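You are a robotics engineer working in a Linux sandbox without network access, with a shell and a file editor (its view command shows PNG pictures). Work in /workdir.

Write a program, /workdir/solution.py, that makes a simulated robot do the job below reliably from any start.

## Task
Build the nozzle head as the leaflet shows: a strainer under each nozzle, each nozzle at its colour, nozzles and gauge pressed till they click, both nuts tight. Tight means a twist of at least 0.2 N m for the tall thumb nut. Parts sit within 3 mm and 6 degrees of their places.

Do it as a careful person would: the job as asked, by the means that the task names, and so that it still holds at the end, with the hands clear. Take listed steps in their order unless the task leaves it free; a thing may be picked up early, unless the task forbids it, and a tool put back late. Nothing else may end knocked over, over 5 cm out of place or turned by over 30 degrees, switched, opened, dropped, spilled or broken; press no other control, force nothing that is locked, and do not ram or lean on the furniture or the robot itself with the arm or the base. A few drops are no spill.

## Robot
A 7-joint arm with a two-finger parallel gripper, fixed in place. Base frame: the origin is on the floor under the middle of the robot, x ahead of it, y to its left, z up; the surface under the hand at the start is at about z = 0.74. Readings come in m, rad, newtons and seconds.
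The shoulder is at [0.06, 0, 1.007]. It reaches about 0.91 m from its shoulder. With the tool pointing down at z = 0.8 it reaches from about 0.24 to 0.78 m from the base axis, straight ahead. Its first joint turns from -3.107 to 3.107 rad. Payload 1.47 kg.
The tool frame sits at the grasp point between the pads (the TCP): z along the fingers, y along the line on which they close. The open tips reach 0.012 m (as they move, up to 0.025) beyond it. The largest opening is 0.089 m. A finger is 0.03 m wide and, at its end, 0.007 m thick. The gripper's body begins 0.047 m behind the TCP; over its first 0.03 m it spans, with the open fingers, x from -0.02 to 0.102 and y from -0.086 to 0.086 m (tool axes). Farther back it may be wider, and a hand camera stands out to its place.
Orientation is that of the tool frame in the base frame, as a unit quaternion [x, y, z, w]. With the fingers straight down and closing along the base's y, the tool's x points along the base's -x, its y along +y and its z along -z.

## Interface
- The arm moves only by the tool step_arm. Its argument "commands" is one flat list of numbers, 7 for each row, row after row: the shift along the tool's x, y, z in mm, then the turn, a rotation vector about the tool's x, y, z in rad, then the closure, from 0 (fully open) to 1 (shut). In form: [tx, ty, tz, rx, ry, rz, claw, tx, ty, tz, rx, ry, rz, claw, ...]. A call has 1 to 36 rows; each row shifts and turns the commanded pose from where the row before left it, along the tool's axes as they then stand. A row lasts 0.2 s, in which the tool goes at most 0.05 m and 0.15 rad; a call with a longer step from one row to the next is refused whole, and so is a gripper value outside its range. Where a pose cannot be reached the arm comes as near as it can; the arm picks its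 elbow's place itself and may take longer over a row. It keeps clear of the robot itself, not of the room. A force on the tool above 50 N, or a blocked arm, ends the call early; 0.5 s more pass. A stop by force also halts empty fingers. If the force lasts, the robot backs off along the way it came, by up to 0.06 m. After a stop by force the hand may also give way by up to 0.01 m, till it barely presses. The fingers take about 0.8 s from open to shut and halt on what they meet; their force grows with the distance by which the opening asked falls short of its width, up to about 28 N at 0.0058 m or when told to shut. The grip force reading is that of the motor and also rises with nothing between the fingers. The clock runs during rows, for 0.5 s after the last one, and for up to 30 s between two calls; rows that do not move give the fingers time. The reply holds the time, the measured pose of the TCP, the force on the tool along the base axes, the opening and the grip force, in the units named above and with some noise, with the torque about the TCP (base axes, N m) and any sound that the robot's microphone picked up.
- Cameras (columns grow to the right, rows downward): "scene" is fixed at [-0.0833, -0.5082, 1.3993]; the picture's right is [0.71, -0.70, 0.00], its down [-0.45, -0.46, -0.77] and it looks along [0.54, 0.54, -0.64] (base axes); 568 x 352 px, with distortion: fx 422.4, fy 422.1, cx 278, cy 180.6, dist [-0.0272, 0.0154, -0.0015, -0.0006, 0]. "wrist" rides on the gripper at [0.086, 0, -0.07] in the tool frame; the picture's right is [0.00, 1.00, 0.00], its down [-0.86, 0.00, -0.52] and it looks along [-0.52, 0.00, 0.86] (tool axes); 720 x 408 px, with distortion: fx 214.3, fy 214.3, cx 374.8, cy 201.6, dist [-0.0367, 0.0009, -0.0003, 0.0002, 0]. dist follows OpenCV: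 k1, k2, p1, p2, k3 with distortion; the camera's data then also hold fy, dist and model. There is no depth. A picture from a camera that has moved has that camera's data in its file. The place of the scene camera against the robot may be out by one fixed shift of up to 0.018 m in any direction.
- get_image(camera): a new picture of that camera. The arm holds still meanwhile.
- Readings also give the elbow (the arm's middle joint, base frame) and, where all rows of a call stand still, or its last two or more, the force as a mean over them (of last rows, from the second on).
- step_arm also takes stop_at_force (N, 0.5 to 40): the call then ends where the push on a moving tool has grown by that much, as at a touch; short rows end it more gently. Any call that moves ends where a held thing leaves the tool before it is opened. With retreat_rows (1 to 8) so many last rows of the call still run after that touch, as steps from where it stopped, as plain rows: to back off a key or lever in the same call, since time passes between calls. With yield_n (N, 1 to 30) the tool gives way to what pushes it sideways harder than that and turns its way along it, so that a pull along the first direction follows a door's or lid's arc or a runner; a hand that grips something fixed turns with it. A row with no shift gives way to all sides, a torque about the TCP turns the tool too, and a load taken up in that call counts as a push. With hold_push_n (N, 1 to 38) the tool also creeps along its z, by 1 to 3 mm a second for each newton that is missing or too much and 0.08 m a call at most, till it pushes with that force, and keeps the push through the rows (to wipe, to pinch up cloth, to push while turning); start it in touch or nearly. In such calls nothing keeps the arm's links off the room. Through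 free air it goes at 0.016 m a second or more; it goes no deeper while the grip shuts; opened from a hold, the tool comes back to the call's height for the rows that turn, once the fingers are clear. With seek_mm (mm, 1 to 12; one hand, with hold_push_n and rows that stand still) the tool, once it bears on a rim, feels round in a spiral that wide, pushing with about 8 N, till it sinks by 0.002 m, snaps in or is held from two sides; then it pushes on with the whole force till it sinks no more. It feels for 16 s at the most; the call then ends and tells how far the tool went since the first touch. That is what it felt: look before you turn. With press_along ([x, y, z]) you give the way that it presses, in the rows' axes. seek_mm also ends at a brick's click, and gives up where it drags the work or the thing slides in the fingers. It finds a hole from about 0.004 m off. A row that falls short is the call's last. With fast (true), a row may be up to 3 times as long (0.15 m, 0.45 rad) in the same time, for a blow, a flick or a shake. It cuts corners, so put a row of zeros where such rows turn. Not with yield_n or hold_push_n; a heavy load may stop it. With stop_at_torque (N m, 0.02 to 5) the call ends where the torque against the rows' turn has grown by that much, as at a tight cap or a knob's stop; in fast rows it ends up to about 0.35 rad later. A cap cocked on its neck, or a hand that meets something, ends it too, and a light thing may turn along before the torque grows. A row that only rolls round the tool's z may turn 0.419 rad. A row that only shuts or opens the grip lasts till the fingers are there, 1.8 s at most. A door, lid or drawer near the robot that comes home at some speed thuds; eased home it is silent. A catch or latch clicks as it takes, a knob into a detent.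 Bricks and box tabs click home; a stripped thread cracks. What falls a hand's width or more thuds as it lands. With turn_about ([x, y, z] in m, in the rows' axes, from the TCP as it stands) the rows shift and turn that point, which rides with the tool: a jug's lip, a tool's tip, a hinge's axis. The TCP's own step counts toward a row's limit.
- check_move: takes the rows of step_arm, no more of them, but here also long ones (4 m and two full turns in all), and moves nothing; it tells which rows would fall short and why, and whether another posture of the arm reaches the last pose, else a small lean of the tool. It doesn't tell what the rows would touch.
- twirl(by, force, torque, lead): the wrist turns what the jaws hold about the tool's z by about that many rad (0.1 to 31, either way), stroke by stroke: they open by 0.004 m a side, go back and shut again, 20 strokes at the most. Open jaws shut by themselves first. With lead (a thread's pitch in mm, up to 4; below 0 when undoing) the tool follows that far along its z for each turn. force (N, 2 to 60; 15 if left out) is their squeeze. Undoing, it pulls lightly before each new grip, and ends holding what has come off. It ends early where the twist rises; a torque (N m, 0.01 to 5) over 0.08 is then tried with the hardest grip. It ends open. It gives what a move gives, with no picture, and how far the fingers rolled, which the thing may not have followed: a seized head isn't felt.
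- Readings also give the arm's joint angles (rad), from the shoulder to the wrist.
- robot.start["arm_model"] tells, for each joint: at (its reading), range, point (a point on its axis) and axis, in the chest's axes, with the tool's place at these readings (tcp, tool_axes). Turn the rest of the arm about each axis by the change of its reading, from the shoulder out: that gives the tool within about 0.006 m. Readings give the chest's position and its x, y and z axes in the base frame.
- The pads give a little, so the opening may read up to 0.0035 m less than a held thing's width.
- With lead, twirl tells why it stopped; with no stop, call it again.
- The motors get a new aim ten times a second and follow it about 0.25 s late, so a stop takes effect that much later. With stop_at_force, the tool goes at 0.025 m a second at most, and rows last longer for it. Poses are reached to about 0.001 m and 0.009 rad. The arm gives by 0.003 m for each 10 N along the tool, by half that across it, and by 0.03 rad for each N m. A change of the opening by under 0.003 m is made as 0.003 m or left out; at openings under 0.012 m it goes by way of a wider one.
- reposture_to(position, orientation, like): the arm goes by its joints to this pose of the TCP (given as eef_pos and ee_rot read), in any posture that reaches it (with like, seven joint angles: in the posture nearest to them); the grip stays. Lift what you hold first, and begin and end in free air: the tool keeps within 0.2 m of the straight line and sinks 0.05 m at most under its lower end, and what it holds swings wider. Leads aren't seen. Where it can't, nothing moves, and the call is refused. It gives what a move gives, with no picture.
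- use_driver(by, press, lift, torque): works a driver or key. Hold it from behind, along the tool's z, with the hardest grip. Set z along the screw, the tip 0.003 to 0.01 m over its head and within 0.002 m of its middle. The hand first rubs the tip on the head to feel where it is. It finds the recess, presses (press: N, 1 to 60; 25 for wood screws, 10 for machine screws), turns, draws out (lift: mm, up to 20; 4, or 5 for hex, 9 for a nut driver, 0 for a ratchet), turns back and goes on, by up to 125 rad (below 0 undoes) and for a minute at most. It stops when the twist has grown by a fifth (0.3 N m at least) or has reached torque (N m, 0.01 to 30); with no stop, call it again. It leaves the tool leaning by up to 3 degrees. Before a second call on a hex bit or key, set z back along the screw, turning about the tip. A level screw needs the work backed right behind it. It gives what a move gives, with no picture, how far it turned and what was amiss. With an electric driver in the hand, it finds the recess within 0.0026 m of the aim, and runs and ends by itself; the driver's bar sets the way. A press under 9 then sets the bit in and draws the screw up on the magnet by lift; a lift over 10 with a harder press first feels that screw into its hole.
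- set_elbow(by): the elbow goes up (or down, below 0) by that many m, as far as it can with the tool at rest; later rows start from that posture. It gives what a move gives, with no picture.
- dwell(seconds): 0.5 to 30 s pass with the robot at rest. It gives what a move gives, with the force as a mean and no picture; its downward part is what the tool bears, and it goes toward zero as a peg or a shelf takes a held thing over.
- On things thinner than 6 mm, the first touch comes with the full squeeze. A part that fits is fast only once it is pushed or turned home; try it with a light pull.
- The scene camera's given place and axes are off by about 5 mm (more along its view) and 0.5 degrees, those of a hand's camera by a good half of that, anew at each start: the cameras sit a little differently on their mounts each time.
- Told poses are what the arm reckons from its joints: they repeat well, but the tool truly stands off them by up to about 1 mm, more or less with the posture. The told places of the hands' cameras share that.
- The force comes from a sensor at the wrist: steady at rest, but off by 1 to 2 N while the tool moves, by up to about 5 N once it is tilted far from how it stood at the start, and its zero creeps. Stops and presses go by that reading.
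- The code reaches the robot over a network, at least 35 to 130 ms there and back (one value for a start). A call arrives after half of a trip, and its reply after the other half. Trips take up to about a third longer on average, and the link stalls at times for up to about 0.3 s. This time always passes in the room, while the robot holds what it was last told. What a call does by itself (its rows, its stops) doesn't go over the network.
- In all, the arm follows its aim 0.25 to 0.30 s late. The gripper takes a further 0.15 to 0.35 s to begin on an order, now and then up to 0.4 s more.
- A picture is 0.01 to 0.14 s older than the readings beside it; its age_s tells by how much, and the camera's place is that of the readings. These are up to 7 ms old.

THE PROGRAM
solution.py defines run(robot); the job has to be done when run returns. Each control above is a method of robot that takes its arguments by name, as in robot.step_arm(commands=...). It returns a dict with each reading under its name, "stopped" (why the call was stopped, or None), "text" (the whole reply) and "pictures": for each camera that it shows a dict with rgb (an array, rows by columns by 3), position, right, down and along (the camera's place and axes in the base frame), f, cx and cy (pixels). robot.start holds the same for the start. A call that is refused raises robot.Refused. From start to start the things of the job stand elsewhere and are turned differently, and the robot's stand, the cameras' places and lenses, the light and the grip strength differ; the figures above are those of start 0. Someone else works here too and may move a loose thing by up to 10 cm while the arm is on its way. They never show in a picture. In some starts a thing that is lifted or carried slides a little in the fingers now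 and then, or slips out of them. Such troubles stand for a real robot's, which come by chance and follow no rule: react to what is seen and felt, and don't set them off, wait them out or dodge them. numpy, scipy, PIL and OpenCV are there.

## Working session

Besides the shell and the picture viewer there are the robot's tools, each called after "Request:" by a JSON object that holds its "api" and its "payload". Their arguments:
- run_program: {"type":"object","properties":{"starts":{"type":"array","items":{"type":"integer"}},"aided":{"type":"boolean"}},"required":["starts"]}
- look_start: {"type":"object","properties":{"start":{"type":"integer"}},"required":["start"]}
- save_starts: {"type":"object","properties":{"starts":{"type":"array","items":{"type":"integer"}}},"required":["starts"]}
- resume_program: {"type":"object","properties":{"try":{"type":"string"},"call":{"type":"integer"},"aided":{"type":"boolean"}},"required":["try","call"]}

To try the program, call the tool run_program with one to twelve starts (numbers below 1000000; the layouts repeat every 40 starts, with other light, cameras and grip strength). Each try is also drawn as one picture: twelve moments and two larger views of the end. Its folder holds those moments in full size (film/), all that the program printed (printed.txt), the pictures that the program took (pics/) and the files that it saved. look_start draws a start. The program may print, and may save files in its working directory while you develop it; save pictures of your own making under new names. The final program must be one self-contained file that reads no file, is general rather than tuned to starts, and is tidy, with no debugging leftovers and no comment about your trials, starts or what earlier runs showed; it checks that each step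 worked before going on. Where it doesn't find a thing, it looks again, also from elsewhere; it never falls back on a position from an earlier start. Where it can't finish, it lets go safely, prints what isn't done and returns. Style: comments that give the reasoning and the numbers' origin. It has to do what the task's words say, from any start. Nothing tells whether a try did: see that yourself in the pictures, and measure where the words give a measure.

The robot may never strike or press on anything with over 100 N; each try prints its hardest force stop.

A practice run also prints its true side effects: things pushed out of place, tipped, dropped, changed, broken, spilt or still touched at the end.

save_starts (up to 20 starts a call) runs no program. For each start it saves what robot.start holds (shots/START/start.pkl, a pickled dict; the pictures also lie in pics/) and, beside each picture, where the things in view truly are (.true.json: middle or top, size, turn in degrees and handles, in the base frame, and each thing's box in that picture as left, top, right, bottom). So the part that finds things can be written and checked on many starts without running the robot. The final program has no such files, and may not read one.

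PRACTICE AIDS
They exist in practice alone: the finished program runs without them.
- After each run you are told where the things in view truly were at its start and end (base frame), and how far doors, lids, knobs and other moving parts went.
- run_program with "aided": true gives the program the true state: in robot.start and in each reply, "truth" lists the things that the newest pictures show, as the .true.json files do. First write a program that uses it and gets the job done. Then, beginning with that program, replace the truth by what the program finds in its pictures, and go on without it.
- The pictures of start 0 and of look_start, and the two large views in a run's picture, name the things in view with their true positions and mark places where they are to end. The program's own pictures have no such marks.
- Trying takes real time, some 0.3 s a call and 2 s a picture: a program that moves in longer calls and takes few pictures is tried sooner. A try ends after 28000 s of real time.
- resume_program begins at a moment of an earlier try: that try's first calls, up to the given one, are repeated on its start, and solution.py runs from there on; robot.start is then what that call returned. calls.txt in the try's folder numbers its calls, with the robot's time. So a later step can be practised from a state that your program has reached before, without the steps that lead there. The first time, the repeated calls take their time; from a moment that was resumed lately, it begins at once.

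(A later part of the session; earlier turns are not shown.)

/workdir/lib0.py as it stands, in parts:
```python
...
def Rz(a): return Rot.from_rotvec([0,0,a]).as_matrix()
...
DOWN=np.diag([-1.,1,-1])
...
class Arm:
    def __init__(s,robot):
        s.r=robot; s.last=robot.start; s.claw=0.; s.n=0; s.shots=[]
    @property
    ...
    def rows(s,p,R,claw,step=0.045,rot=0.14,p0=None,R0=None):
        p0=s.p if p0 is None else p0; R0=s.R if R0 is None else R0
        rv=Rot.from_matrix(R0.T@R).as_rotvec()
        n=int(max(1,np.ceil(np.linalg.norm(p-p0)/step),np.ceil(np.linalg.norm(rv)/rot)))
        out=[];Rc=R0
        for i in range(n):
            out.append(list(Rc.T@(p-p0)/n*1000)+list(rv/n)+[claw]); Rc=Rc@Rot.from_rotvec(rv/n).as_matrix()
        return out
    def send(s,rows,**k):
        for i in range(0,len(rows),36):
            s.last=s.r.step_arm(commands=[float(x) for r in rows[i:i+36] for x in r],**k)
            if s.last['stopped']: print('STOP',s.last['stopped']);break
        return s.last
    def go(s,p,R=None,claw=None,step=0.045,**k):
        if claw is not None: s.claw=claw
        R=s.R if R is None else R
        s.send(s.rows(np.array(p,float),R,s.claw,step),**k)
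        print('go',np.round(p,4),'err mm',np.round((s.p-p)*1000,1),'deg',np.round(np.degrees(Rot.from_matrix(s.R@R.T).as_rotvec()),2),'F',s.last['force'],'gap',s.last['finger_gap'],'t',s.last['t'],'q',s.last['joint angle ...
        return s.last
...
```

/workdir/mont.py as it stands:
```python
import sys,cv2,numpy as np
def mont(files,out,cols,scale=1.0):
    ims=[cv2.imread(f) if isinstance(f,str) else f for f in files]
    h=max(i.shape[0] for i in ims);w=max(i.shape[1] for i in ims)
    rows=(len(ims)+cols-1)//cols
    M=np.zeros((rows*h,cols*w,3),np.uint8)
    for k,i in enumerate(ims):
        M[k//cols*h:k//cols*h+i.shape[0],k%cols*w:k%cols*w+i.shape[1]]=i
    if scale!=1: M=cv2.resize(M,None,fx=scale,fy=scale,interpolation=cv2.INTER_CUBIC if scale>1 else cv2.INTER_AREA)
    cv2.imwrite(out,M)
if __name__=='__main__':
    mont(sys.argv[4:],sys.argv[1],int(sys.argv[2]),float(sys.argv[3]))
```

Request:
{"api": "run_program", "payload": {"starts": [0], "aided": true}}

```text
start 0: the program ran to its end; ended at 72 s after 72 calls; force stops 0; side effects: none; picture: runs/006_start0/film.png
truly, at the start (base frame, m): manifold bar middle [0.42, -0.01, 0.776], turned -14.0 degrees; thimble strainer middle [0.425, 0.373, 0.753], turned -113.0 degrees; thimble strainer middle [0.615, 0.36, 0.753], turned 51.0 degrees; thimble strainer middle [0.456, 0.175, 0.753], turned 3.0 degrees; thimble strainer middle [0.594, 0.171, 0.761], turned -66.0 degrees; keeper plate middle [0.563, -0.22, 0.756], turned -114.0 degrees; green nozzle middle [0.325, 0.359, 0.751], turned 93.0 degrees; red nozzle middle [0.336, 0.447, 0.751], turned 160.0 degrees; blue nozzle middle [0.382, 0.12, 0.751], turned 0.0 degrees; yellow nozzle middle [0.365, 0.264, 0.751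], turned -140.0 degrees; tall thumb nut middle [0.365, -0.16, 0.753], turned -152.0 degrees; tall thumb nut middle [0.443, -0.157, 0.753], turned -121.0 degrees; test gauge middle [0.309, -0.301, 0.76], turned -141.0 degrees; strainer block middle [0.568, 0.229, 0.748], turned -66.0 degrees; leaflet middle [0.782, 0.063, 0.873], turned -90.0 degrees
truly, at the end (base frame, m): manifold bar middle [0.42, -0.01, 0.776], turned -14.0 degrees; thimble strainer middle [0.425, 0.373, 0.753], turned -113.0 degrees; thimble strainer middle [0.615, 0.36, 0.753], turned 51.0 degrees; thimble strainer middle [0.456, 0.175, 0.753], turned 3.0 degrees; thimble strainer middle [0.594, 0.171, 0.761], turned -66.0 degrees; keeper plate middle [0.563, -0.22, 0.756], turned -114.0 degrees; green nozzle middle [0.325, 0.359, 0.751], turned 93.0 degrees; red nozzle middle [0.336, 0.447, 0.751], turned 160.0 degrees; blue nozzle middle [0.382, 0.12, 0.751], turned 0.0 degrees; yellow nozzle middle [0.365, 0.264, 0.751], turned -140.0 degrees; tall thumb nut middle [0.365, -0.16, 0.753], turned -152.0 degrees; tall thumb nut middle [0.443, -0.157, 0.753], turned -121.0 degrees; test gauge middle [0.309, -0.301, 0.76], turned -141.0 degrees; strainer block middle [0.568, 0.229, 0.748], turned -66.0 degrees; leaflet middle [0.782, 0.063, 0.873], turned -90.0 degrees; blanking cap carton middle [0.88, 0.34, 0.766], turned -90.0 degrees
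gap 0.0 t 71.6 q [0.436, 0.318, 0.187, 2.208, -0.099, 0.621, -0.881]
{'stopped': None, 'text': 'every row is in reach', 'every row is in reach': '', 'truth': [{'name': 'manifold bar', 'centre': [0.42, -0.01, 0.776], 'size': [0.298, 0.072, 0.073], 'yaw': -14.0, 'tilt': 0, 'foot_top_z': [0.74, 0.813]}, {'name': 'thimble strainer', 'centre': [0.425, 0.373, 0.753], 'size': [0.012, 0.012, 0.026], 'yaw': -113.0, 'tilt': 0, 'foot_top_z': [0.74, 0.766]}, {'name': 'thimble strainer', 'centre': [0.615, 0.36, 0.753], 'size': [0.012, 0.012, 0.026], 'yaw': 51.0, 'tilt': 0, 'foot_top_z': [0.74, 0.766]}, {'name': 'thimble strainer', 'centre': [0.456, 0.175, 0.753], 'size': [0.012, 0.012, 0.026], 'yaw': 3.0, 'tilt': 0, 'foot_top_z': [0.74, 0.766]}, {'name': 'thimble strainer', 'centre': [0.594, 0.171, 0.761], 'size': [0.012, 0.012, 0.026], 'yaw': -66.0, 'tilt': 0, 'foot_top_z': [0.748, 0.774]}, {'name': 'keeper plate', 'centre': [0.563, -0.22, 0.756], 'size': [0.212, 0.036, 0.008], 'yaw': -114.0, 'tilt': 0, 'foot_top_z': [0.752, 0.76]}, {'name': 'green nozzle', 'centre': [0.325, 0.359, 0.751], 'size': [0.026, 0.026, 0.041], 'yaw': 93.0, 'tilt': 98, 'foot_top_z': [0.735, 0.767]}, {'name': 'red nozzle', 'centre': [0.336, 0.447, 0.751], 'size': [0.026, 0.026, 0.041], 'yaw': 160.0, 'tilt': 98, 'foot_top_z': [0.735, 0.767]}, {'name': 'blue nozzle', 'centre': [0.382, 0.12, 0.751], 'size': [0.026, 0.026, 0.041], 'yaw': 0.0, 'tilt': 98, 'foot_top_z': [0.735, 0.767]}, {'name': 'yellow nozzle', 'centre': [0.365, 0.264, 0.751], 'size': [0.026, 0.026, 0.041], 'yaw': -140.0, 'tilt': 98, 'foot_top_z': [0.735, 0.767]}, {'name': 'tall thumb nut', 'centre': [0.365, -0.16, 0.753], 'size': [0.026, 0.026, 0.026], 'yaw': -152.0, 'tilt': 0, 'foot_top_z': [0.74, 0.766]}, {'name': 'tall thumb nut', 'centre': [0.443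, -0.157, 0.753], 'size': [0.026, 0.026, 0.026], 'yaw': -121.0, 'tilt': 0, 'foot_top_z': [0.74, 0.766]}, {'name': 'test gauge', 'centre': [0.309, -0.301, 0.76], 'size': [0.04, 0.04, 0.04], 'yaw': -141.0, 'tilt': 0, 'foot_top_z': [0.74, 0.78]}, {'name': 'strainer block', 'centre': [0.568, 0.229, 0.748], 'size': [0.174, 0.052, 0.016], 'yaw': -66.0, 'tilt': 0, 'foot_top_z': [0.74, 0.756]}, {'name': 'leaflet', 'centre': [0.782, 0.063, 0.873], 'size': [0.42, 0.193, 0.265], 'yaw': -90.0, 'tilt': 0, 'foot_top_z': [0.74, 1.005]}, {'name': 'blanking cap carton', 'centre': [0.88, 0.34, 0.766], 'size': [0.095, 0.062, 0.052], 'yaw': -90.0, 'tilt': 0, 'foot_top_z': [0.74, 0.792]}], 'pictures': {}}
```

```bash
cd /workdir; cat $(ls -d runs/*|tail -1)/printed.txt | sed 's/ q \[.*//' | cut -c1-420 | head -70
```

```text
go [0.45 0.28 0.9 ] err mm [-0.4  0.5 -0.1] deg [-0.08  0.24 -0.16] F [0.3, 0.0, 0.0] gap 0.0888 t 3.0
zero [449.5 280.4 900.2] [-0.    0.16 -0.  ] [0.1, 0.1, 0.2] 3.8
zero [449.5 280.5 900.2] [-0.    0.16 -0.  ] [0.1, 0.0, 0.1] 4.6
zero [449.5 280.5 900.2] [-0.    0.16 -0.  ] [0.0, 0.3, 0.1] 5.4
dwell [449.5 280.5 900.2] [-0.    0.16 -0.  ] [0.0, -0.1, 0.0] 7.0
y0.3 [449.5 280.4 900.2] [-0.    0.16 -0.  ] [0.2, 0.1, 0.2] 7.8
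y0.3 [449.5 280.5 900.2] [-0.    0.16 -0.  ] [0.2, 0.1, 0.1] 8.6
y0.3 [451.  280.2 899.9] [-0.    0.16 -0.  ] [0.0, 0.0, 0.4] 9.4
y0.3 [450.9 280.3 900.1] [-0.    0.16 -0.  ] [0.0, 0.2, 0.3] 10.2
y-0.3 [450.9 280.3 900.1] [-0.    0.16 -0.  ] [0.0, 0.0, 0.2] 11.0
y-0.3 [450.9 280.3 900.1] [-0.    0.16 -0.  ] [0.1, 0.1, 0.4] 11.8
y-0.3 [449.5 280.6 900.3] [-0.    0.16 -0.  ] [0.3, 0.0, 0.3] 12.6
y-0.3 [449.6 280.5 900.1] [-0.    0.16 -0.  ] [0.4, 0.1, 0.3] 13.4
y1 [451.1 280.3 900. ] [-0.    0.16 -0.  ] [0.2, 0.3, 0.1] 14.2
y1 [451.  280.4 900.2] [-0.    0.16 -0.  ] [0.1, 0.2, 0.0] 15.0
y-1 [451.  280.4 900.1] [-0.    0.16 -0.  ] [0.3, 0.2, 0.1] 15.8
y-1 [449.5 280.4 900.1] [-0.    0.16 -0.  ] [0.0, 0.1, -0.1] 16.6
y5 [454.3 280.2 899.8] [-0.    0.16 -0.  ] [0.2, 0.2, 0.2] 17.4
y-5 [449.7 280.5 900.5] [-0.    0.16 -0.  ] [0.1, -0.2, 0.2] 18.2
go [0.45 0.28 0.9 ] err mm [-0.3  0.2  0.1] deg [-0.    0.16 -0.  ] F [0.1, 0.1, 0.1] gap 0.0888 t 19.1
go [0.45 0.28 0.9 ] err mm [0.1 0.1 0.1] deg [ 0.   -0.32 -0.  ] F [0.5, 0.4, 0.1] gap 0.0888 t 20.0
go [0.45 0.28 0.9 ] err mm [0.2 0.  0. ] deg [ 0.   -0.16 -0.  ] F [0.4, 0.0, 0.1] gap 0.0888 t 20.8
go [0.45 0.28 0.9 ] err mm [0.2 0.  0. ] deg [ 0.   -0.16 -0.  ] F [0.3, 0.0, 0.1] gap 0.0888 t 21.6
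go [0.5  0.28 0.85] err mm [-0.4 -0.9 -1.2] deg [-0.08  0.57 -0.16] F [0.0, 0.1, 0.0] gap 0.0888 t 22.7
go [0.5  0.28 0.85] err mm [-0.8  0.5  0.1] deg [-0.16 -0.16 -0.  ] F [0.3, 0.0, -0.1] gap 0.0888 t 23.6
go [0.5  0.28 0.85] err mm [ 0.2 -0.3  0.1] deg [ 0.   -0.16 -0.16] F [0.2, -0.2, 0.2] gap 0.0888 t 24.4
go [0.5  0.28 0.85] err mm [1.  0.5 0. ] deg [0.41 0.24 0.49] F [0.0, -0.1, 0.1] gap 0.0888 t 25.1
grip 0.2 0.0708 0.1
grip 0.4 0.0528 0.0
grip 0.5 0.044 0.0
grip 0.6 0.036 0.1
grip 0.7 0.0268 0.0
grip 0.8 0.018 0.1
grip 0.85 0.0128 0.1
grip 0.9 0.008 0.0
grip 0.95 0.004 0.0
grip 1.0 0.0 22.6
grip 0.8 0.018 0.0
grip 0.5 0.0448 0.2
grip 0 0.0884 0.0
go [0.45 0.28 0.79] err mm [0.2 1.1 0.4] deg [-0.08 -0.08 -0.  ] F [0.0, 0.0, 0.2] gap 0.0884 t 42.9
grip 0 0.0884 0.1
go [0.45 0.28 0.77] err mm [-0.1 -0.1 -0.1] deg [-0.16 -0.   -0.16] F [0.4, 0.0, 0.0] gap 0.0884 t 44.8
STOP stopped in row 12: the force on the tool changed by as much as was asked; the commanded pose now lies on the row's line, as far along as the tool got
go [0.45  0.28  0.745] err mm [0.4 0.4 7.4] deg [-0.16 -0.   -0.16] F [0.1, 0.0, 0.7] gap 0.0884 t 47.7
t: 47.7
touch [450.4 280.4 752.4] [-0.16 -0.   -0.16] [0.1, 0.0, 0.7] 47.7
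go [0.45 0.28 0.79] err mm [-0.5 -0.9  0.3] deg [ 0.16 -0.16 -0.  ] F [0.1, 0.1, 0.1] gap 0.0884 t 48.6
grip 0.3 0.0624 0.1
go [0.45 0.28 0.77] err mm [ 0.3  0.3 -0.2] deg [0.16 0.   0.4 ] F [0.3, 0.0, 0.5] gap 0.0624 t 50.7
STOP stopped in row 7: the force on the tool changed by as much as was asked; the commanded pose now lies on the row's line, as far along as the tool got
go [0.45  0.28  0.745] err mm [ 0.5  0.8 15.2] deg [0.16 0.   0.4 ] F [0.2, 0.1, 0.8] gap 0.0624 t 52.7
t: 52.7
touch [450.5 280.8 760.2] [0.16 0.   0.4 ] [0.2, 0.1, 0.8] 52.7
go [0.45 0.28 0.79] err mm [-0.8 -1.4 -0.1] deg [-0.    0.16 -0.32] F [-0.1, -0.3, 0.2] gap 0.0624 t 53.5
grip 0.5 0.0444 0.1
go [0.45 0.28 0.77] err mm [-0.2  1.1 -0.6] deg [-0.    0.16  0.16] F [0.1, 0.2, 0.1] gap 0.0444 t 55.6
STOP stopped in row 6: the force on the tool changed by as much as was asked; the commanded pose now lies on the row's line, as far along as the tool got
go [0.45  0.28  0.745] err mm [ 0.9  0.7 18.7] deg [-0.    0.16  0.16] F [0.1, -0.2, 0.6] gap 0.0444 t 57.3
t: 57.3
touch [450.9 280.7 763.7] [-0.    0.16  0.16] [0.1, -0.2, 0.6] 57.3
go [0.45 0.28 0.79] err mm [-0.6  0.1  0.3] deg [-0.16 -0.49 -0.32] F [0.2, 0.3, 0.0] gap 0.0444 t 58.3
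grip 0.7 0.0264 0.1
go [0.45 0.28 0.77] err mm [-0.3 -0.6  0.2] deg [-0.08  0.24  0.16] F [0.4, 0.3, 0.4] gap 0.0264 t 60.5
STOP stopped in row 4: the force on the tool changed by as much as was asked; the commanded pose now lies on the row's line, as far along as the tool got
go [0.45  0.28  0.745] err mm [-0.1 -0.5 20.1] deg [-0.08  0.24  0.16] F [-0.2, -0.3, 0.8] gap 0.0264 t 61.9
t: 61.9
touch [449.9 279.5 765.1] [-0.08  0.24  0.16] [-0.2, -0.3, 0.8] 61.9
go [0.45 0.28 0.79] err mm [-1.1  0.2 -0.3] deg [ 0.24 -0.24  0.16] F [0.4, -0.1, 0.0] gap 0.0264 t 62.7
grip 0.85 0.0136 0.1
```

```bash
cd /workdir; grep touch $(ls -d runs/*|tail -1)/printed.txt | tail -2; python3 - <<'E'
s=open('lib0.py').read()
s=s.replace("s.claw=0.; s.n=0","s.claw=0.; s.cp=s.p; s.cR=s.R; s.n=0")
s=s.replace("p0=s.p if p0 is None else p0; R0=s.R if R0 is None else R0","p0=s.cp; R0=s.cR")
s=s.replace("""            if s.last['stopped']: print('STOP',s.last['stopped']);break
""","""            for r in rows[i:i+36]:
                s.cp=s.cp+s.cR@np.array(r[:3])/1000; s.cR=s.cR@Rot.from_rotvec(r[3:6]).as_matrix()
            if s.last['stopped']:
                print('STOP',s.last['stopped']); s.cp=s.p; break
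""")
s=s.replace("R=s.R if R is None else R","R=s.cR if R is None else R")
open('lib0.py','w').write(s)
E
cat > e1.py <<'E'
def run(robot):
    a=Arm(robot)
    rng=np.random.default_rng(0)
    R=Rz(-np.pi/2)@DOWN
    a.go([0.45,0.28,0.9],R)
    for i in range(8): a.go(np.array([0.45,0.28,0.9])+rng.uniform(-.05,.05,3),Rz(rng.uniform(-1,1))@R)
    a.go([0.45,0.28,0.9],R)
    for i in range(8): a.go(np.array([0.45,0.28,0.9])+rng.uniform(-.004,.004,3),R)
    for i in range(6): a.go(np.array([0.45,0.28,0.9])+rng.uniform(-.004,.004,3),Rot.from_rotvec(rng.uniform(-.01,.01,3)).as_matrix()@R)
    a.go([0.45,0.28,0.9],R)
    for i in range(3):
        a.go([0.45,0.28,0.88],R,step=0.001); a.go([0.45,0.28,0.9],R,step=0.002,stop_at_force=5)
    a.last=robot.reposture_to(position=[0.45,0.1,0.92],orientation=list(Rot.from_matrix(Rz(-3)@DOWN).as_quat()),like=[0.2,0,0,2,0,1,0.1]); print(a.last['text'])
    a.cp=np.array([0.45,0.1,0.92]); a.cR=Rz(-3)@DOWN
    a.go([0.45,0.1,0.9])
    a.last=robot.set_elbow(by=-0.02); print(a.last['text'])
    a.go([0.45,0.1,0.92])
E
cat lib0.py e1.py > solution.py
```

```text
touch [451.  279.8 765.2] [-0.    0.16 -0.32] [-0.2, 0.2, 0.7] 66.3
touch [450.5 280.  764.6] [ 0.08 -0.08 -0.32] [0.3, 0.0, 0.9] 70.8
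```

Request:
{"api": "run_program", "payload": {"starts": [0]}}

```text
start 0: the program ran to its end; ended at 60 s after 35 calls; force stops 0; side effects: none; picture: runs/007_start0/film.png
truly, at the start (base frame, m): manifold bar middle [0.42, -0.01, 0.776], turned -14.0 degrees; thimble strainer middle [0.425, 0.373, 0.753], turned -113.0 degrees; thimble strainer middle [0.615, 0.36, 0.753], turned 51.0 degrees; thimble strainer middle [0.456, 0.175, 0.753], turned 3.0 degrees; thimble strainer middle [0.594, 0.171, 0.761], turned -66.0 degrees; keeper plate middle [0.563, -0.22, 0.756], turned -114.0 degrees; green nozzle middle [0.325, 0.359, 0.751], turned 93.0 degrees; red nozzle middle [0.336, 0.447, 0.751], turned 160.0 degrees; blue nozzle middle [0.382, 0.12, 0.751], turned 0.0 degrees; yellow nozzle middle [0.365, 0.264, 0.751], turned -140.0 degrees; tall thumb nut middle [0.365, -0.16, 0.753], turned -152.0 degrees; tall thumb nut middle [0.443, -0.157, 0.753], turned -121.0 degrees; test gauge middle [0.309, -0.301, 0.76], turned -141.0 degrees; strainer block middle [0.568, 0.229, 0.748], turned -66.0 degrees; leaflet middle [0.782, 0.063, 0.873], turned -90.0 degrees
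truly, at the end (base frame, m): manifold bar middle [0.42, -0.01, 0.776], turned -14.0 degrees; thimble strainer middle [0.425, 0.373, 0.753], turned -113.0 degrees; thimble strainer middle [0.456, 0.175, 0.753], turned 3.0 degrees; thimble strainer middle [0.594, 0.171, 0.761], turned -66.0 degrees; keeper plate middle [0.563, -0.22, 0.756], turned -114.0 degrees; green nozzle middle [0.325, 0.359, 0.751], turned 93.0 degrees; red nozzle middle [0.336, 0.447, 0.751], turned 160.0 degrees; blue nozzle middle [0.382, 0.12, 0.751], turned 0.0 degrees; yellow nozzle middle [0.365, 0.264, 0.751], turned -140.0 degrees; tall thumb nut middle [0.365, -0.16, 0.753], turned -152.0 degrees; tall thumb nut middle [0.443, -0.157, 0.753], turned -121.0 degrees; test gauge middle [0.309, -0.301, 0.76], turned -141.0 degrees; strainer block middle [0.568, 0.229, 0.748], turned -66.0 degrees; leaflet middle [0.782, 0.063, 0.873], turned -90.0 degrees; keeper plate rest middle [0.563, -0.22, 0.746], turned -114.0 degrees; gauge block middle [0.415, -0.31, 0.751], turned -90.0 degrees
.108, -0.01, 0.927, -0.942]
go [0.4521 0.28   0.9002] err mm [-0.2  0.6  0.1] deg [ 0.16 -0.06  0.22] F [0.1, 0.0, 0.3] gap 0.0888 t 30.2 q [0.442, 0.112, 0.183, 2.11, -0.019, 0.913, -0.944]
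go [0.4517 0.2835 0.8969] err mm [-0.6  1.1  0.1] deg [ 0.06  0.16 -0.05] F [0.1, 0.1, -0.1] gap 0.0888 t 31.0 q [0.445, 0.131, 0.185, 2.094, -0.016, 0.923, -0.939]
go [0.45 0.28 0.9 ] err mm [-0.3  0.6  0.4] deg [ 0.16 -0.16 -0.08] F [-0.1, 0.1, 0.0] gap 0.0888 t 31.8 q [0.445, 0.108, 0.183, 2.115, -0.024, 0.915, -0.927]
go [0.45 0.28 0.88] err mm [-0.6  0.5 -1. ] deg [ 0.08 -0.24 -0.08] F [0.2, 0.1, 0.2] gap 0.0888 t 36.6 q [0.445, 0.141, 0.183, 2.142, -0.033, 0.857, -0.92]
go [0.45 0.28 0.9 ] err mm [-0.5  1.1 -1.4] deg [ 0.16 -0.16 -0.08] F [0.3, 0.1, -0.1] gap 0.0888 t 39.2 q [0.443, 0.112, 0.187, 2.115, -0.026, 0.911, -0.925]
go [0.45 0.28 0.88] err mm [-0.7  0.8 -1.4] deg [ 0.16 -0.16 -0.08] F [0.2, 0.0, 0.4] gap 0.0888 t 43.9 q [0.443, 0.143, 0.187, 2.142, -0.035, 0.857, -0.918]
go [0.45 0.28 0.9 ] err mm [-0.6  0.9 -0.7] deg [ 0.16 -0.16 -0.08] F [0.1, 0.3, 0.1] gap 0.0888 t 46.6 q [0.442, 0.11, 0.188, 2.115, -0.026, 0.913, -0.925]
go [0.45 0.28 0.88] err mm [-0.7  1.  -1.9] deg [ 0.08 -0.24 -0.08] F [0.1, 0.1, 0.2] gap 0.0888 t 51.3 q [0.442, 0.145, 0.188, 2.142, -0.035, 0.855, -0.918]
go [0.45 0.28 0.9 ] err mm [-0.4  0.9 -1.8] deg [ 0.16 -0.16 -0.08] F [0.6, 0.2, 0.2] gap 0.0888 t 54.1 q [0.438, 0.112, 0.19, 2.117, -0.026, 0.909, -0.925]
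t: 56.0
eef_pos: [0.45, 0.0994, 0.9209]
ee_rot: [0.998, 0.07, 0.002, 0.0]
force: [0.0, 0.3, 0.1]
moment: [-0.05, 0.01, 0.0]
finger_gap: 0.0888
finger_force: 0.1
joint angles: [0.232, -0.169, 0.017, 2.365, 0.002, 0.942, 0.108]
elbow: [0.0621, 0.001, 1.3047]
chest position: [0.0002, 0.0, 1.0071]
chest axes: [[1.0, 0.0, 0.0], [0.0, 1.0, 0.0], [0.0, 0.0, 1.0]]
go [0.45 0.1  0.9 ] err mm [-0.2  0.2 -0.2] deg [-0.11 -0.12  0.15] F [0.1, 0.3, -0.5] gap 0.0888 t 56.8 q [0.234, -0.136, 0.019, 2.396, 0.0, 0.88, 0.108]
t: 58.7
eef_pos: [0.45, 0.1001, 0.9002]
ee_rot: [0.997, 0.072, 0.001, 0.001]
force: [0.2, 0.3, 0.2]
moment: [-0.03, 0.02, 0.0]
finger_gap: 0.0888
finger_force: 0.1
joint angles: [-0.962, -0.354, 1.168, 2.379, 0.403, 0.946, -0.206]
elbow: [0.0528, 0.0949, 1.2889]
chest position: [0.0002, 0.0, 1.0071]
chest axes: [[1.0, 0.0, 0.0], [0.0, 1.0, 0.0], [0.0, 0.0, 1.0]]
go [0.45 0.1  0.92] err mm [-0.4  0.  -0.6] deg [-0.1  -0.24  0.15] F [0.1, 0.1, -0.1] gap 0.0888 t 59.5 q [-0.923, -0.391, 1.107, 2.351, 0.412, 1.011, -0.218]
```

```bash
cd /workdir; cat $(ls -d runs/*|tail -1)/printed.txt | sed 's/ F \[.*//' | cut -c1-220 | head -70
```

```text
go [0.45 0.28 0.9 ] err mm [-0.4  0.5 -0.1] deg [-0.08  0.24 -0.16]
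go [0.4637 0.257  0.8541] err mm [-0.3  0.2  0.1] deg [-0.07  0.22 -0.05]
go [0.4813 0.3213 0.9107] err mm [-0.   0.3  0. ] deg [ 0.1  -0.06 -0.05]
go [0.4544 0.3235 0.9316] err mm [-0.4  1.1 -0.3] deg [ 0.03 -0.11 -0.03]
go [0.4857 0.2334 0.923 ] err mm [-0.7  0.3 -0.6] deg [ 0.15 -0.05  0.04]
go [0.4863 0.2841 0.88  ] err mm [-0.5  0.8 -0.6] deg [-0.14  0.34  0.1 ]
go [0.4028 0.2424 0.9171] err mm [-0.4 -0.  -0.4] deg [ 0.21 -0.3   0.22]
go [0.4615 0.2684 0.9497] err mm [0.2 0.8 0.2] deg [ 0.03  0.11 -0.01]
go [0.4686 0.295  0.9188] err mm [-0.4  0.3  0.1] deg [ 0.18  0.14 -0.02]
go [0.45 0.28 0.9 ] err mm [-1.   0.4  0.3] deg [ 0.08  0.24 -0.16]
go [0.4471 0.2818 0.9002] err mm [-0.6  1.1  0.4] deg [ 0.08  0.24 -0.16]
go [0.4485 0.2799 0.9031] err mm [ 0.1  0.5 -0. ] deg [ 0.08  0.08 -0.16]
go [0.4535 0.2789 0.9006] err mm [-0.6 -0.2  0. ] deg [ 0.08  0.24 -0.16]
go [0.4486 0.2808 0.8987] err mm [-0.7  0.6  0.2] deg [ 0.08  0.08 -0.16]
go [0.4491 0.2831 0.8978] err mm [-0.6  0.3 -0. ] deg [ 0.08  0.24 -0.16]
go [0.451  0.2767 0.9027] err mm [-0.5  0.3 -0.1] deg [ 0.24  0.24 -0.16]
go [0.4523 0.2779 0.903 ] err mm [-0.6  0.6 -0.5] deg [ 0.08  0.24 -0.16]
go [0.4465 0.2787 0.8972] err mm [-0.6  0.4 -0.3] deg [ 0.08  0.24 -0.16]
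go [0.4496 0.2824 0.8978] err mm [-0.9  0.6  0.3] deg [ 0.19 -0.05  0.18]
go [0.4467 0.2806 0.8984] err mm [-0.4  0.2 -0.3] deg [-0.11 -0.22 -0.1 ]
go [0.4489 0.2768 0.901 ] err mm [-1.2  1.  -0.1] deg [-0.   -0.09 -0.12]
go [0.45   0.2794 0.901 ] err mm [-0.3  0.1 -0.1] deg [-0.08 -0.03 -0.12]
go [0.4521 0.28   0.9002] err mm [-0.2  0.6  0.1] deg [ 0.16 -0.06  0.22]
go [0.4517 0.2835 0.8969] err mm [-0.6  1.1  0.1] deg [ 0.06  0.16 -0.05]
go [0.45 0.28 0.9 ] err mm [-0.3  0.6  0.4] deg [ 0.16 -0.16 -0.08]
go [0.45 0.28 0.88] err mm [-0.6  0.5 -1. ] deg [ 0.08 -0.24 -0.08]
go [0.45 0.28 0.9 ] err mm [-0.5  1.1 -1.4] deg [ 0.16 -0.16 -0.08]
go [0.45 0.28 0.88] err mm [-0.7  0.8 -1.4] deg [ 0.16 -0.16 -0.08]
go [0.45 0.28 0.9 ] err mm [-0.6  0.9 -0.7] deg [ 0.16 -0.16 -0.08]
go [0.45 0.28 0.88] err mm [-0.7  1.  -1.9] deg [ 0.08 -0.24 -0.08]
go [0.45 0.28 0.9 ] err mm [-0.4  0.9 -1.8] deg [ 0.16 -0.16 -0.08]
t: 56.0
eef_pos: [0.45, 0.0994, 0.9209]
ee_rot: [0.998, 0.07, 0.002, 0.0]
force: [0.0, 0.3, 0.1]
moment: [-0.05, 0.01, 0.0]
finger_gap: 0.0888
finger_force: 0.1
joint angles: [0.232, -0.169, 0.017, 2.365, 0.002, 0.942, 0.108]
elbow: [0.0621, 0.001, 1.3047]
chest position: [0.0002, 0.0, 1.0071]
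chest axes: [[1.0, 0.0, 0.0], [0.0, 1.0, 0.0], [0.0, 0.0, 1.0]]
go [0.45 0.1  0.9 ] err mm [-0.2  0.2 -0.2] deg [-0.11 -0.12  0.15]
t: 58.7
eef_pos: [0.45, 0.1001, 0.9002]
ee_rot: [0.997, 0.072, 0.001, 0.001]
force: [0.2, 0.3, 0.2]
moment: [-0.03, 0.02, 0.0]
finger_gap: 0.0888
finger_force: 0.1
joint angles: [-0.962, -0.354, 1.168, 2.379, 0.403, 0.946, -0.206]
elbow: [0.0528, 0.0949, 1.2889]
chest position: [0.0002, 0.0, 1.0071]
chest axes: [[1.0, 0.0, 0.0], [0.0, 1.0, 0.0], [0.0, 0.0, 1.0]]
go [0.45 0.1  0.92] err mm [-0.4  0.  -0.6] deg [-0.1  -0.24  0.15]
```

```bash
cd /workdir
cat > lib1.py <<'E'
import numpy as np, cv2, pickle, time
from scipy.spatial.transform import Rotation as Rot
def rot(v): return cv2.Rodrigues(np.asarray(v,float))[0]
def rotvec(R): return Rot.from_matrix(R).as_rotvec()
def Rz(a): return rot([0,0,a])
def Ry(a): return rot([0,a,0])
def Rx(a): return rot([a,0,0])
def wrap(a): return (a+np.pi)%(2*np.pi)-np.pi
DOWN=np.diag([-1.,1,-1])
CAM=np.array([0.086,0,-0.07])
def hand(az,lean=0.): return Rz(az)@Ry(-lean)@DOWN
class Kin:
    def __init__(s,start):
        m=start['arm_model']; C=np.array(start['chest axes']).T; o=np.array(start['chest position'])
        s.at=np.array(m['at']); s.range=np.array(m['range'])
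        s.pt=np.array(m['point'])@C.T+o; s.ax=np.array(m['axis'])@C.T; s.ax/=np.linalg.norm(s.ax,axis=1)[:,None]
        s.tcp=C@m['tcp']+o; s.R=C@np.array(m['tool_axes']).T
    def fk(s,q):
        R=np.eye(3);t=np.zeros(3);P=[];A=[]
        for i in range(7):
            P.append(R@s.pt[i]+t);A.append(R@s.ax[i])
            r=rot(s.ax[i]*(q[i]-s.at[i])); t=t+R@(s.pt[i]-r@s.pt[i]); R=R@r
        return R@s.tcp+t,R@s.R,np.array(P),np.array(A)
    def ik(s,p,R):
        th=np.arctan2(p[1],p[0]-s.pt[0][0]); az=np.arctan2(-R[0,1],R[1,1])
        q=np.array([th,0.3,0,1.9,0,1.0,wrap(th-az-np.pi)])
        for it in range(80):
            pp,RR,P,A=s.fk(q)
            e=np.r_[p-pp,0.3*cv2.Rodrigues(R@RR.T)[0].ravel()]
            if np.linalg.norm(e)<1e-4: return q
            J=np.r_[np.cross(A,pp-P).T,0.3*A.T]; J[:,2]=0
            d=J.T@np.linalg.solve(J@J.T+1e-4*np.eye(6),e)
            q=q+d*min(1,0.3/np.abs(d).max())
class Arm:
    def __init__(s,robot):
        s.r=robot; s.last=robot.start; s.claw=0.; s.cp=s.p; s.cR=s.R
        s.kin=Kin(robot.start if 'arm_model' in robot.start else pickle.load(open('/workdir/shots/0/start.pkl','rb')))
        s.claw=1-s.last['finger_gap']/0.0888 if s.last['finger_force']<1 else 1.
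        s.claw=max(0,s.claw)
    @property
    def p(s): return np.array(s.last['eef_pos'])
    @property
    def R(s): return Rot.from_quat(s.last['ee_rot']).as_matrix()
    def rows(s,p,R,claw,step=0.045,rt=0.14):
        p0=s.cp; R0=s.cR
        rv=rotvec(R0.T@R)
        n=int(max(1,np.ceil(np.linalg.norm(p-p0)/step),np.ceil(np.linalg.norm(rv)/rt)))
        out=[];Rc=R0
        for i in range(n):
            out.append(list(Rc.T@(p-p0)/n*1000)+list(rv/n)+[claw]); Rc=Rc@rot(rv/n)
        return out
    def send(s,rows,**k):
        for i in range(0,len(rows),36):
            s.last=s.r.step_arm(commands=[float(x) for r in rows[i:i+36] for x in r],**k)
            for r in rows[i:i+36]:
                s.cp=s.cp+s.cR@np.array(r[:3])/1000; s.cR=s.cR@rot(r[3:6])
            if s.last['stopped'] or 'hold_push_n' in k:
                s.cp=s.p; break
        return s.last
    def say(s,t):
        L=s.last
        extra={k:v for k,v in L.items() if k not in('stopped','text','t','eef_pos','ee_rot','force','moment','finger_gap','finger_force','joint angles','elbow','chest position','chest axes','truth','pictures','arm_model',"joints allow a turn about the tool's z of")}
        print(f"{t} t={L['t']} p={np.round(s.p*1000,1)} err={np.round((s.p-s.cp)*1000,1)} F={L['force']} M={L['moment']} gap={L['finger_gap']} ff={L['finger_force']}",L['stopped'] or '',extra or '')
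    def go(s,p,R=None,step=0.045,**k):
        R=s.cR if R is None else R
        s.send(s.rows(np.array(p,float),R,s.claw,step),**k); s.say('go')
        return s.last
    def jump(s,p,R):
        p=np.array(p,float); q=s.kin.ik(p,R)
        s.last=s.r.reposture_to(position=list(p),orientation=list(Rot.from_matrix(R).as_quat()),like=list(q))
        s.cp=p;s.cR=R; s.say('jump dq=%.2f'%np.abs(q-s.last['joint angles']).max())
    def via(s,p,R,z=0.9):
        if s.cp[2]<z-0.005: s.go([s.cp[0],s.cp[1],z])
        s.jump([p[0],p[1],max(z,p[2])],R)
        if p[2]<z: s.go(p,R)
    def grip(s,c):
        s.claw=c; s.send([[0]*6+[c]]); s.say(f'grip {c:.2f}'); return s.last
    def gap(s,g): return s.grip(float(np.clip(1-g/0.0888,0,1)))
    def shot(s,name,cam='wrist'):
        r=s.r.get_image(camera=cam); pic=r['pictures'][cam]
        cv2.imwrite(f'x_{name}.png',pic['rgb'][...,::-1])
        pickle.dump(dict(pic=pic,p=np.array(r['eef_pos']),R=Rot.from_quat(r['ee_rot']).as_matrix(),q=r['joint angles'],gap=r['finger_gap'],truth=r.get('truth')),open(f'x_{name}.pkl','wb'))
        return r
E
cat > e1.py <<'E'
def run(robot):
    a=Arm(robot)
    T={}
    for t in robot.start['truth']: T.setdefault(t['name'],t)
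    b=T['manifold bar']; yaw=np.radians(b['yaw']); c=np.array(b['centre'])
    u=np.array([np.cos(yaw),np.sin(yaw),0])
    def over(xy,z,az,name,dx=0.0,lean=0):
        p=np.array([xy[0],xy[1],z])+Rz(az)@[dx,0,0]
        a.via(p,hand(az,lean),0.87); a.shot(name)
    for k,s in enumerate((-0.09,0,0.09)):
        over(c+u*s,0.835,yaw+np.pi/2,f'barA{k}',0.04)
    over(c,0.80,yaw+np.pi/2,f'barA3',-0.06,0.5)
    over(c+u*0.09,0.80,yaw+np.pi/2,f'barA4',-0.06,0.5)
    for k,s in enumerate((-0.09,0,0.09)):
        over(c+u*s,0.835,yaw-np.pi/2,f'barB{k}',0.04)
    over(c,0.86,yaw+np.pi,f'barC0',0.0)
    over(c-u*0.05,0.86,yaw+np.pi,f'barC1',0.05)
    over(T['blue nozzle']['centre'],0.775,np.pi/2,'blue0',0.04)
    over(T['blue nozzle']['centre'],0.775,np.pi,'blue1',0.04)
    over(T['green nozzle']['centre'],0.775,np.radians(93),'green0',0.02)
    over([0.456,0.175],0.78,np.pi,'str0',0.03)
    over([0.456,0.175],0.775,-np.pi/2,'str1',-0.02,0.5)
    over([0.365,-0.16],0.78,np.pi/2,'nut0',0.03)
    over([0.365,-0.16],0.775,np.pi/2,'nut1',-0.02,0.6)
    over([0.309,-0.301],0.80,-np.pi*0.75,'gauge0',0.03)
    over([0.309,-0.301],0.775,-np.pi,'gauge1',-0.03,0.7)
    over([0.563,-0.22],0.785,-0.42+np.pi,'plate0',0.04)
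    over([0.563,-0.22],0.80,-0.42+np.pi/2,'plate1',0.0)
    a.via([0.5,0.0,1.0],hand(np.pi))
E
cat lib1.py e1.py > solution.py
```

```text
(no output)
```

Request:
{"api": "run_program", "payload": {"starts": [0], "aided": true}}

```text
start 0: the program crashed; ended at 7 s after 3 calls; force stops 0; side effects: none; picture: runs/008_start0/film.png
truly, at the start (base frame, m): manifold bar middle [0.42, -0.01, 0.776], turned -14.0 degrees; thimble strainer middle [0.425, 0.373, 0.753], turned -113.0 degrees; thimble strainer middle [0.615, 0.36, 0.753], turned 51.0 degrees; thimble strainer middle [0.456, 0.175, 0.753], turned 3.0 degrees; thimble strainer middle [0.594, 0.171, 0.761], turned -66.0 degrees; keeper plate middle [0.563, -0.22, 0.756], turned -114.0 degrees; green nozzle middle [0.325, 0.359, 0.751], turned 93.0 degrees; red nozzle middle [0.336, 0.447, 0.751], turned 160.0 degrees; blue nozzle middle [0.382, 0.12, 0.751], turned 0.0 degrees; yellow nozzle middle [0.365, 0.264, 0.751], turned -140.0 degrees; tall thumb nut middle [0.365, -0.16, 0.753], turned -152.0 degrees; tall thumb nut middle [0.443, -0.157, 0.753], turned -121.0 degrees; test gauge middle [0.309, -0.301, 0.76], turned -141.0 degrees; strainer block middle [0.568, 0.229, 0.748], turned -66.0 degrees; leaflet middle [0.782, 0.063, 0.873], turned -90.0 degrees
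truly, at the end (base frame, m): manifold bar middle [0.42, -0.01, 0.776], turned -14.0 degrees; thimble strainer middle [0.425, 0.373, 0.753], turned -113.0 degrees; thimble strainer middle [0.456, 0.175, 0.753], turned 3.0 degrees; thimble strainer middle [0.594, 0.171, 0.761], turned -66.0 degrees; keeper plate middle [0.563, -0.22, 0.756], turned -114.0 degrees; green nozzle middle [0.325, 0.359, 0.751], turned 93.0 degrees; red nozzle middle [0.336, 0.447, 0.751], turned 160.0 degrees; blue nozzle middle [0.382, 0.12, 0.751], turned 0.0 degrees; yellow nozzle middle [0.365, 0.264, 0.751], turned -140.0 degrees; tall thumb nut middle [0.365, -0.16, 0.753], turned -152.0 degrees; tall thumb nut middle [0.443, -0.157, 0.753], turned -121.0 degrees; test gauge middle [0.309, -0.301, 0.76], turned -141.0 degrees; strainer block middle [0.568, 0.229, 0.748], turned -66.0 degrees; keeper plate rest middle [0.563, -0.22, 0.746], turned -114.0 degrees; gauge block middle [0.415, -0.31, 0.751], turned -90.0 degrees; leaflet middle [0.782, 0.063, 0.873], turned -90.0 degrees
jump dq=0.04 t=5.9 p=[341.8  50.8 869.7] err=[-0.6  0.2 -0.3] F=[0.5, 0.2, 0.2] M=[-0.02, 0.07, 0.0] gap=0.0888 ff=0.2  
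go t=6.7 p=[342.4  50.8 835.5] err=[0.  0.2 0.5] F=[0.0, 0.1, 0.4] M=[-0.01, 0.0, 0.01] gap=0.0888 ff=0.0  
Traceback (most recent call last):
  File "solution.py", line 94, in run
    over(c+u*s,0.835,yaw+np.pi/2,f'barA{k}',0.04)
    ~~~~^^^^^^^^^^^^^^^^^^^^^^^^^^^^^^^^^^^^^^^^^
  File "solution.py", line 92, in over
    a.via(p,hand(az,lean),0.87); a.shot(name)
                                 ~~~~~~^^^^^^
  File "solution.py", line 82, in shot
    pickle.dump(dict(pic=pic,p=np.array(r['eef_pos']),R=Rot.from_quat(r['ee_rot']).as_matrix(),q=r['joint angles'],gap=r['finger_gap'],truth=r.get('truth')),open(f'x_{name}.pkl','wb'))
                                        ~^^^^^^^^^^^
KeyError: 'eef_pos'
```

```bash
cd /workdir; D=$(ls -d runs/*|tail -1); echo $D; grep jump $D/printed.txt | cut -c1-90 | head -12; python3 - $D <<'E'
import cv2,glob,sys
from mont import mont
L=lambda k:cv2.imread(f'{sys.argv[1]}/x_{k}.png')[::-1,::-1].copy()
mont([L(k) for k in 'barA0 barA2 barA3 barA4 barB1 barC0'.split()],'v/a.png',2,1.1)
mont([L(k)[100:360,200:500] for k in 'blue0 blue1 green0 str0 str1 nut0 nut1 gauge0 gauge1'.split()],'v/b.png',3,1.7)
E
```

```text
runs/008_start0
jump dq=0.04 t=5.9 p=[341.8  50.8 869.7] err=[-0.6  0.2 -0.3] F=[0.5, 0.2, 0.2] M=[-0.02, [ WARN:0@0.023] global loadsave.cpp:275 findDecoder imread_('runs/008_start0/x_barA2.png'): can't open/read file: check file path/integrity
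Traceback (most recent call last):
  File "<stdin>", line 4, in <module>
  File "<stdin>", line 3, in <lambda>
TypeError: 'NoneType' object is not subscriptable
```

```bash
cd /workdir; python3 - <<'E'
s=open('lib1.py').read()
s=s.replace("p=np.array(r['eef_pos']),R=Rot.from_quat(r['ee_rot']).as_matrix(),q=r['joint angles'],gap=r['finger_gap']","p=s.p,R=s.R,q=s.last['joint angles'],gap=s.last['finger_gap'],text=r['text']")
open('lib1.py','w').write(s)
E
cat lib1.py e1.py > solution.py
```

```text
(no output)
```

Request:
{"api": "run_program", "payload": {"starts": [0], "aided": true}}

```text
start 0: the program ran to its end; ended at 96 s after 85 calls; force stops 0; side effects: none; picture: runs/009_start0/film.png
truly, at the start (base frame, m): manifold bar middle [0.42, -0.01, 0.776], turned -14.0 degrees; thimble strainer middle [0.425, 0.373, 0.753], turned -113.0 degrees; thimble strainer middle [0.615, 0.36, 0.753], turned 51.0 degrees; thimble strainer middle [0.456, 0.175, 0.753], turned 3.0 degrees; thimble strainer middle [0.594, 0.171, 0.761], turned -66.0 degrees; keeper plate middle [0.563, -0.22, 0.756], turned -114.0 degrees; green nozzle middle [0.325, 0.359, 0.751], turned 93.0 degrees; red nozzle middle [0.336, 0.447, 0.751], turned 160.0 degrees; blue nozzle middle [0.382, 0.12, 0.751], turned 0.0 degrees; yellow nozzle middle [0.365, 0.264, 0.751], turned -140.0 degrees; tall thumb nut middle [0.365, -0.16, 0.753], turned -152.0 degrees; tall thumb nut middle [0.443, -0.157, 0.753], turned -121.0 degrees; test gauge middle [0.309, -0.301, 0.76], turned -141.0 degrees; strainer block middle [0.568, 0.229, 0.748], turned -66.0 degrees; leaflet middle [0.782, 0.063, 0.873], turned -90.0 degrees
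truly, at the end (base frame, m): manifold bar middle [0.42, -0.01, 0.776], turned -14.0 degrees; thimble strainer middle [0.425, 0.373, 0.753], turned -113.0 degrees; thimble strainer middle [0.615, 0.36, 0.753], turned 51.0 degrees; thimble strainer middle [0.456, 0.175, 0.753], turned 3.0 degrees; thimble strainer middle [0.594, 0.171, 0.761], turned -66.0 degrees; keeper plate middle [0.563, -0.22, 0.756], turned -114.0 degrees; green nozzle middle [0.325, 0.359, 0.751], turned 93.0 degrees; red nozzle middle [0.336, 0.447, 0.751], turned 160.0 degrees; blue nozzle middle [0.382, 0.12, 0.751], turned 0.0 degrees; yellow nozzle middle [0.365, 0.264, 0.751], turned -140.0 degrees; tall thumb nut middle [0.365, -0.16, 0.753], turned -152.0 degrees; tall thumb nut middle [0.443, -0.157, 0.753], turned -121.0 degrees; test gauge middle [0.309, -0.301, 0.76], turned -141.0 degrees; leaflet middle [0.782, 0.063, 0.873], turned -90.0 degrees; keeper plate rest middle [0.563, -0.22, 0.746], turned -114.0 degrees; strainer block middle [0.568, 0.229, 0.748], turned -66.0 degrees
go t=63.9 p=[455.8 194.9 774.5] err=[-0.2 -0.1 -0.5] F=[0.4, 0.2, 0.3] M=[-0.04, 0.07, -0.02] gap=0.0888 ff=0.1  
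go t=65.1 p=[456.1 195.2 869.7] err=[ 0.1  0.2 -0.3] F=[0.5, 0.0, 0.2] M=[-0.04, 0.07, -0.03] gap=0.0888 ff=0.1  
jump dq=0.02 t=68.0 p=[ 364.4 -130.   870.4] err=[-0.6  0.   0.4] F=[-0.1, 0.3, 0.6] M=[-0.05, 0.0, 0.0] gap=0.0888 ff=0.1  
go t=69.0 p=[ 365.1 -130.2  779.7] err=[ 0.1 -0.2 -0.3] F=[0.1, 0.0, -0.3] M=[0.0, 0.01, 0.0] gap=0.0888 ff=0.0  
go t=70.1 p=[ 364.6 -130.   870.1] err=[-0.4  0.   0.1] F=[0.2, -0.1, 0.1] M=[0.01, 0.03, 0.0] gap=0.0888 ff=0.1  
jump dq=0.11 t=71.6 p=[ 365.3 -180.1  870.3] err=[ 0.3 -0.1  0.3] F=[-0.2, 0.0, 0.2] M=[0.02, -0.03, -0.04] gap=0.0888 ff=0.1  
go t=72.8 p=[ 365.2 -179.9  775.1] err=[0.2 0.1 0.1] F=[-0.2, -0.1, 0.5] M=[0.01, -0.03, -0.03] gap=0.0888 ff=0.1  
go t=74.1 p=[ 364.7 -179.7  870.1] err=[-0.3  0.3  0.1] F=[-0.4, 0.2, 0.1] M=[0.0, -0.05, -0.06] gap=0.0888 ff=0.0  
jump dq=0.03 t=77.4 p=[ 287.4 -322.1  869.4] err=[-0.4  0.1 -0.6] F=[0.2, 0.2, -0.1] M=[-0.03, 0.03, 0.01] gap=0.0888 ff=0.1  
go t=78.4 p=[ 288.2 -321.9  799.6] err=[ 0.4  0.3 -0.4] F=[0.4, -0.3, 0.2] M=[0.03, 0.04, 0.01] gap=0.0888 ff=0.1  
go t=79.5 p=[ 287.1 -321.8  870.3] err=[-0.7  0.4  0.3] F=[0.0, 0.2, 0.4] M=[-0.02, 0.0, 0.0] gap=0.0888 ff=0.1  
jump dq=0.02 t=81.7 p=[ 338.8 -300.9  870.1] err=[-0.2  0.1  0.1] F=[0.2, 0.4, 0.2] M=[-0.05, 0.02, 0.01] gap=0.0888 ff=0.0  
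go t=83.0 p=[ 339.  -300.7  775.1] err=[0.  0.3 0.1] F=[0.1, 0.0, 0.5] M=[0.0, -0.02, -0.03] gap=0.0888 ff=0.0  
go t=84.2 p=[ 338.9 -300.9  870.5] err=[-0.1  0.1  0.5] F=[0.0, 0.2, 0.1] M=[-0.02, 0.01, -0.03] gap=0.0888 ff=0.1  
jump dq=0.00 t=85.9 p=[ 526.4 -202.8  869.4] err=[-0.1  0.9 -0.6] F=[-0.1, 0.1, 0.2] M=[-0.02, -0.02, 0.0] gap=0.0888 ff=0.1  
go t=86.9 p=[ 526.7 -203.6  785. ] err=[0.2 0.1 0. ] F=[0.6, -0.2, -0.1] M=[0.02, 0.07, 0.0] gap=0.0888 ff=0.1  
go t=88.1 p=[ 526.4 -203.4  870.8] err=[-0.1  0.3  0.8] F=[0.1, -0.1, -0.1] M=[0.02, 0.02, 0.0] gap=0.0888 ff=0.1  
jump dq=0.02 t=90.7 p=[ 563.3 -220.8  870. ] err=[ 0.3 -0.8  0. ] F=[0.1, 0.1, 0.3] M=[-0.01, 0.0, 0.0] gap=0.0888 ff=0.1  
go t=91.7 p=[ 563.5 -219.6  800. ] err=[0.5 0.4 0. ] F=[0.1, 0.2, 0.4] M=[-0.03, 0.0, 0.0] gap=0.0888 ff=0.0  
go t=92.9 p=[ 563.1 -219.7  900. ] err=[0.1 0.3 0. ] F=[-0.2, 0.3, 0.0] M=[-0.05, -0.03, 0.0] gap=0.0888 ff=0.0  
jump dq=0.01 t=95.5 p=[ 5.000e+02 -1.000e-01  9.999e+02] err=[ 0.  -0.1 -0.1] F=[-0.2, -0.1, 0.0] M=[0.02, -0.03, 0.0] gap=0.0888 ff=0.0
```

```bash
cd /workdir; D=$(ls -d runs/*|tail -1); echo $D; grep jump $D/printed.txt | cut -c1-70 | head -8; python3 - $D <<'E'
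import cv2,glob,sys
from mont import mont
L=lambda k:cv2.imread(f'{sys.argv[1]}/x_{k}.png')[::-1,::-1].copy()
mont([L(k) for k in 'barA0 barA2 barA3 barA4 barB1 barC0'.split()],'v/a.png',2,1.1)
mont([L(k)[100:360,200:500] for k in 'blue0 blue1 green0 str0 str1 nut0 nut1 gauge0 gauge1'.split()],'v/b.png',3,1.7)
E
```

```text
runs/009_start0
jump dq=0.04 t=5.9 p=[341.8  50.8 869.7] err=[-0.6  0.2 -0.3] F=[0.5, 
jump dq=0.01 t=8.8 p=[430.   28.4 870.1] err=[ 0.3 -0.4  0.1] F=[0.1, 
jump dq=0.02 t=11.9 p=[517.6   6.5 869.9] err=[ 0.6 -0.5 -0.1] F=[0.0,
jump dq=0.00 t=15.4 p=[405.6 -67.8 869.7] err=[ 0.1  0.4 -0.3] F=[0.1,
jump dq=0.00 t=18.7 p=[493.2 -89.9 870.3] err=[0.4 0.1 0.3] F=[0.0, 0.
jump dq=0.02 t=24.3 p=[323.  -26.7 870.4] err=[0.  0.3 0.4] F=[0.3, 0.
jump dq=0.02 t=27.5 p=[411.  -49.1 869.8] err=[ 0.7 -0.3 -0.2] F=[-0.2
jump dq=0.04 t=30.4 p=[497.3 -70.7 870.2] err=[-0.3 -0.1  0.2] F=[0.1,
```

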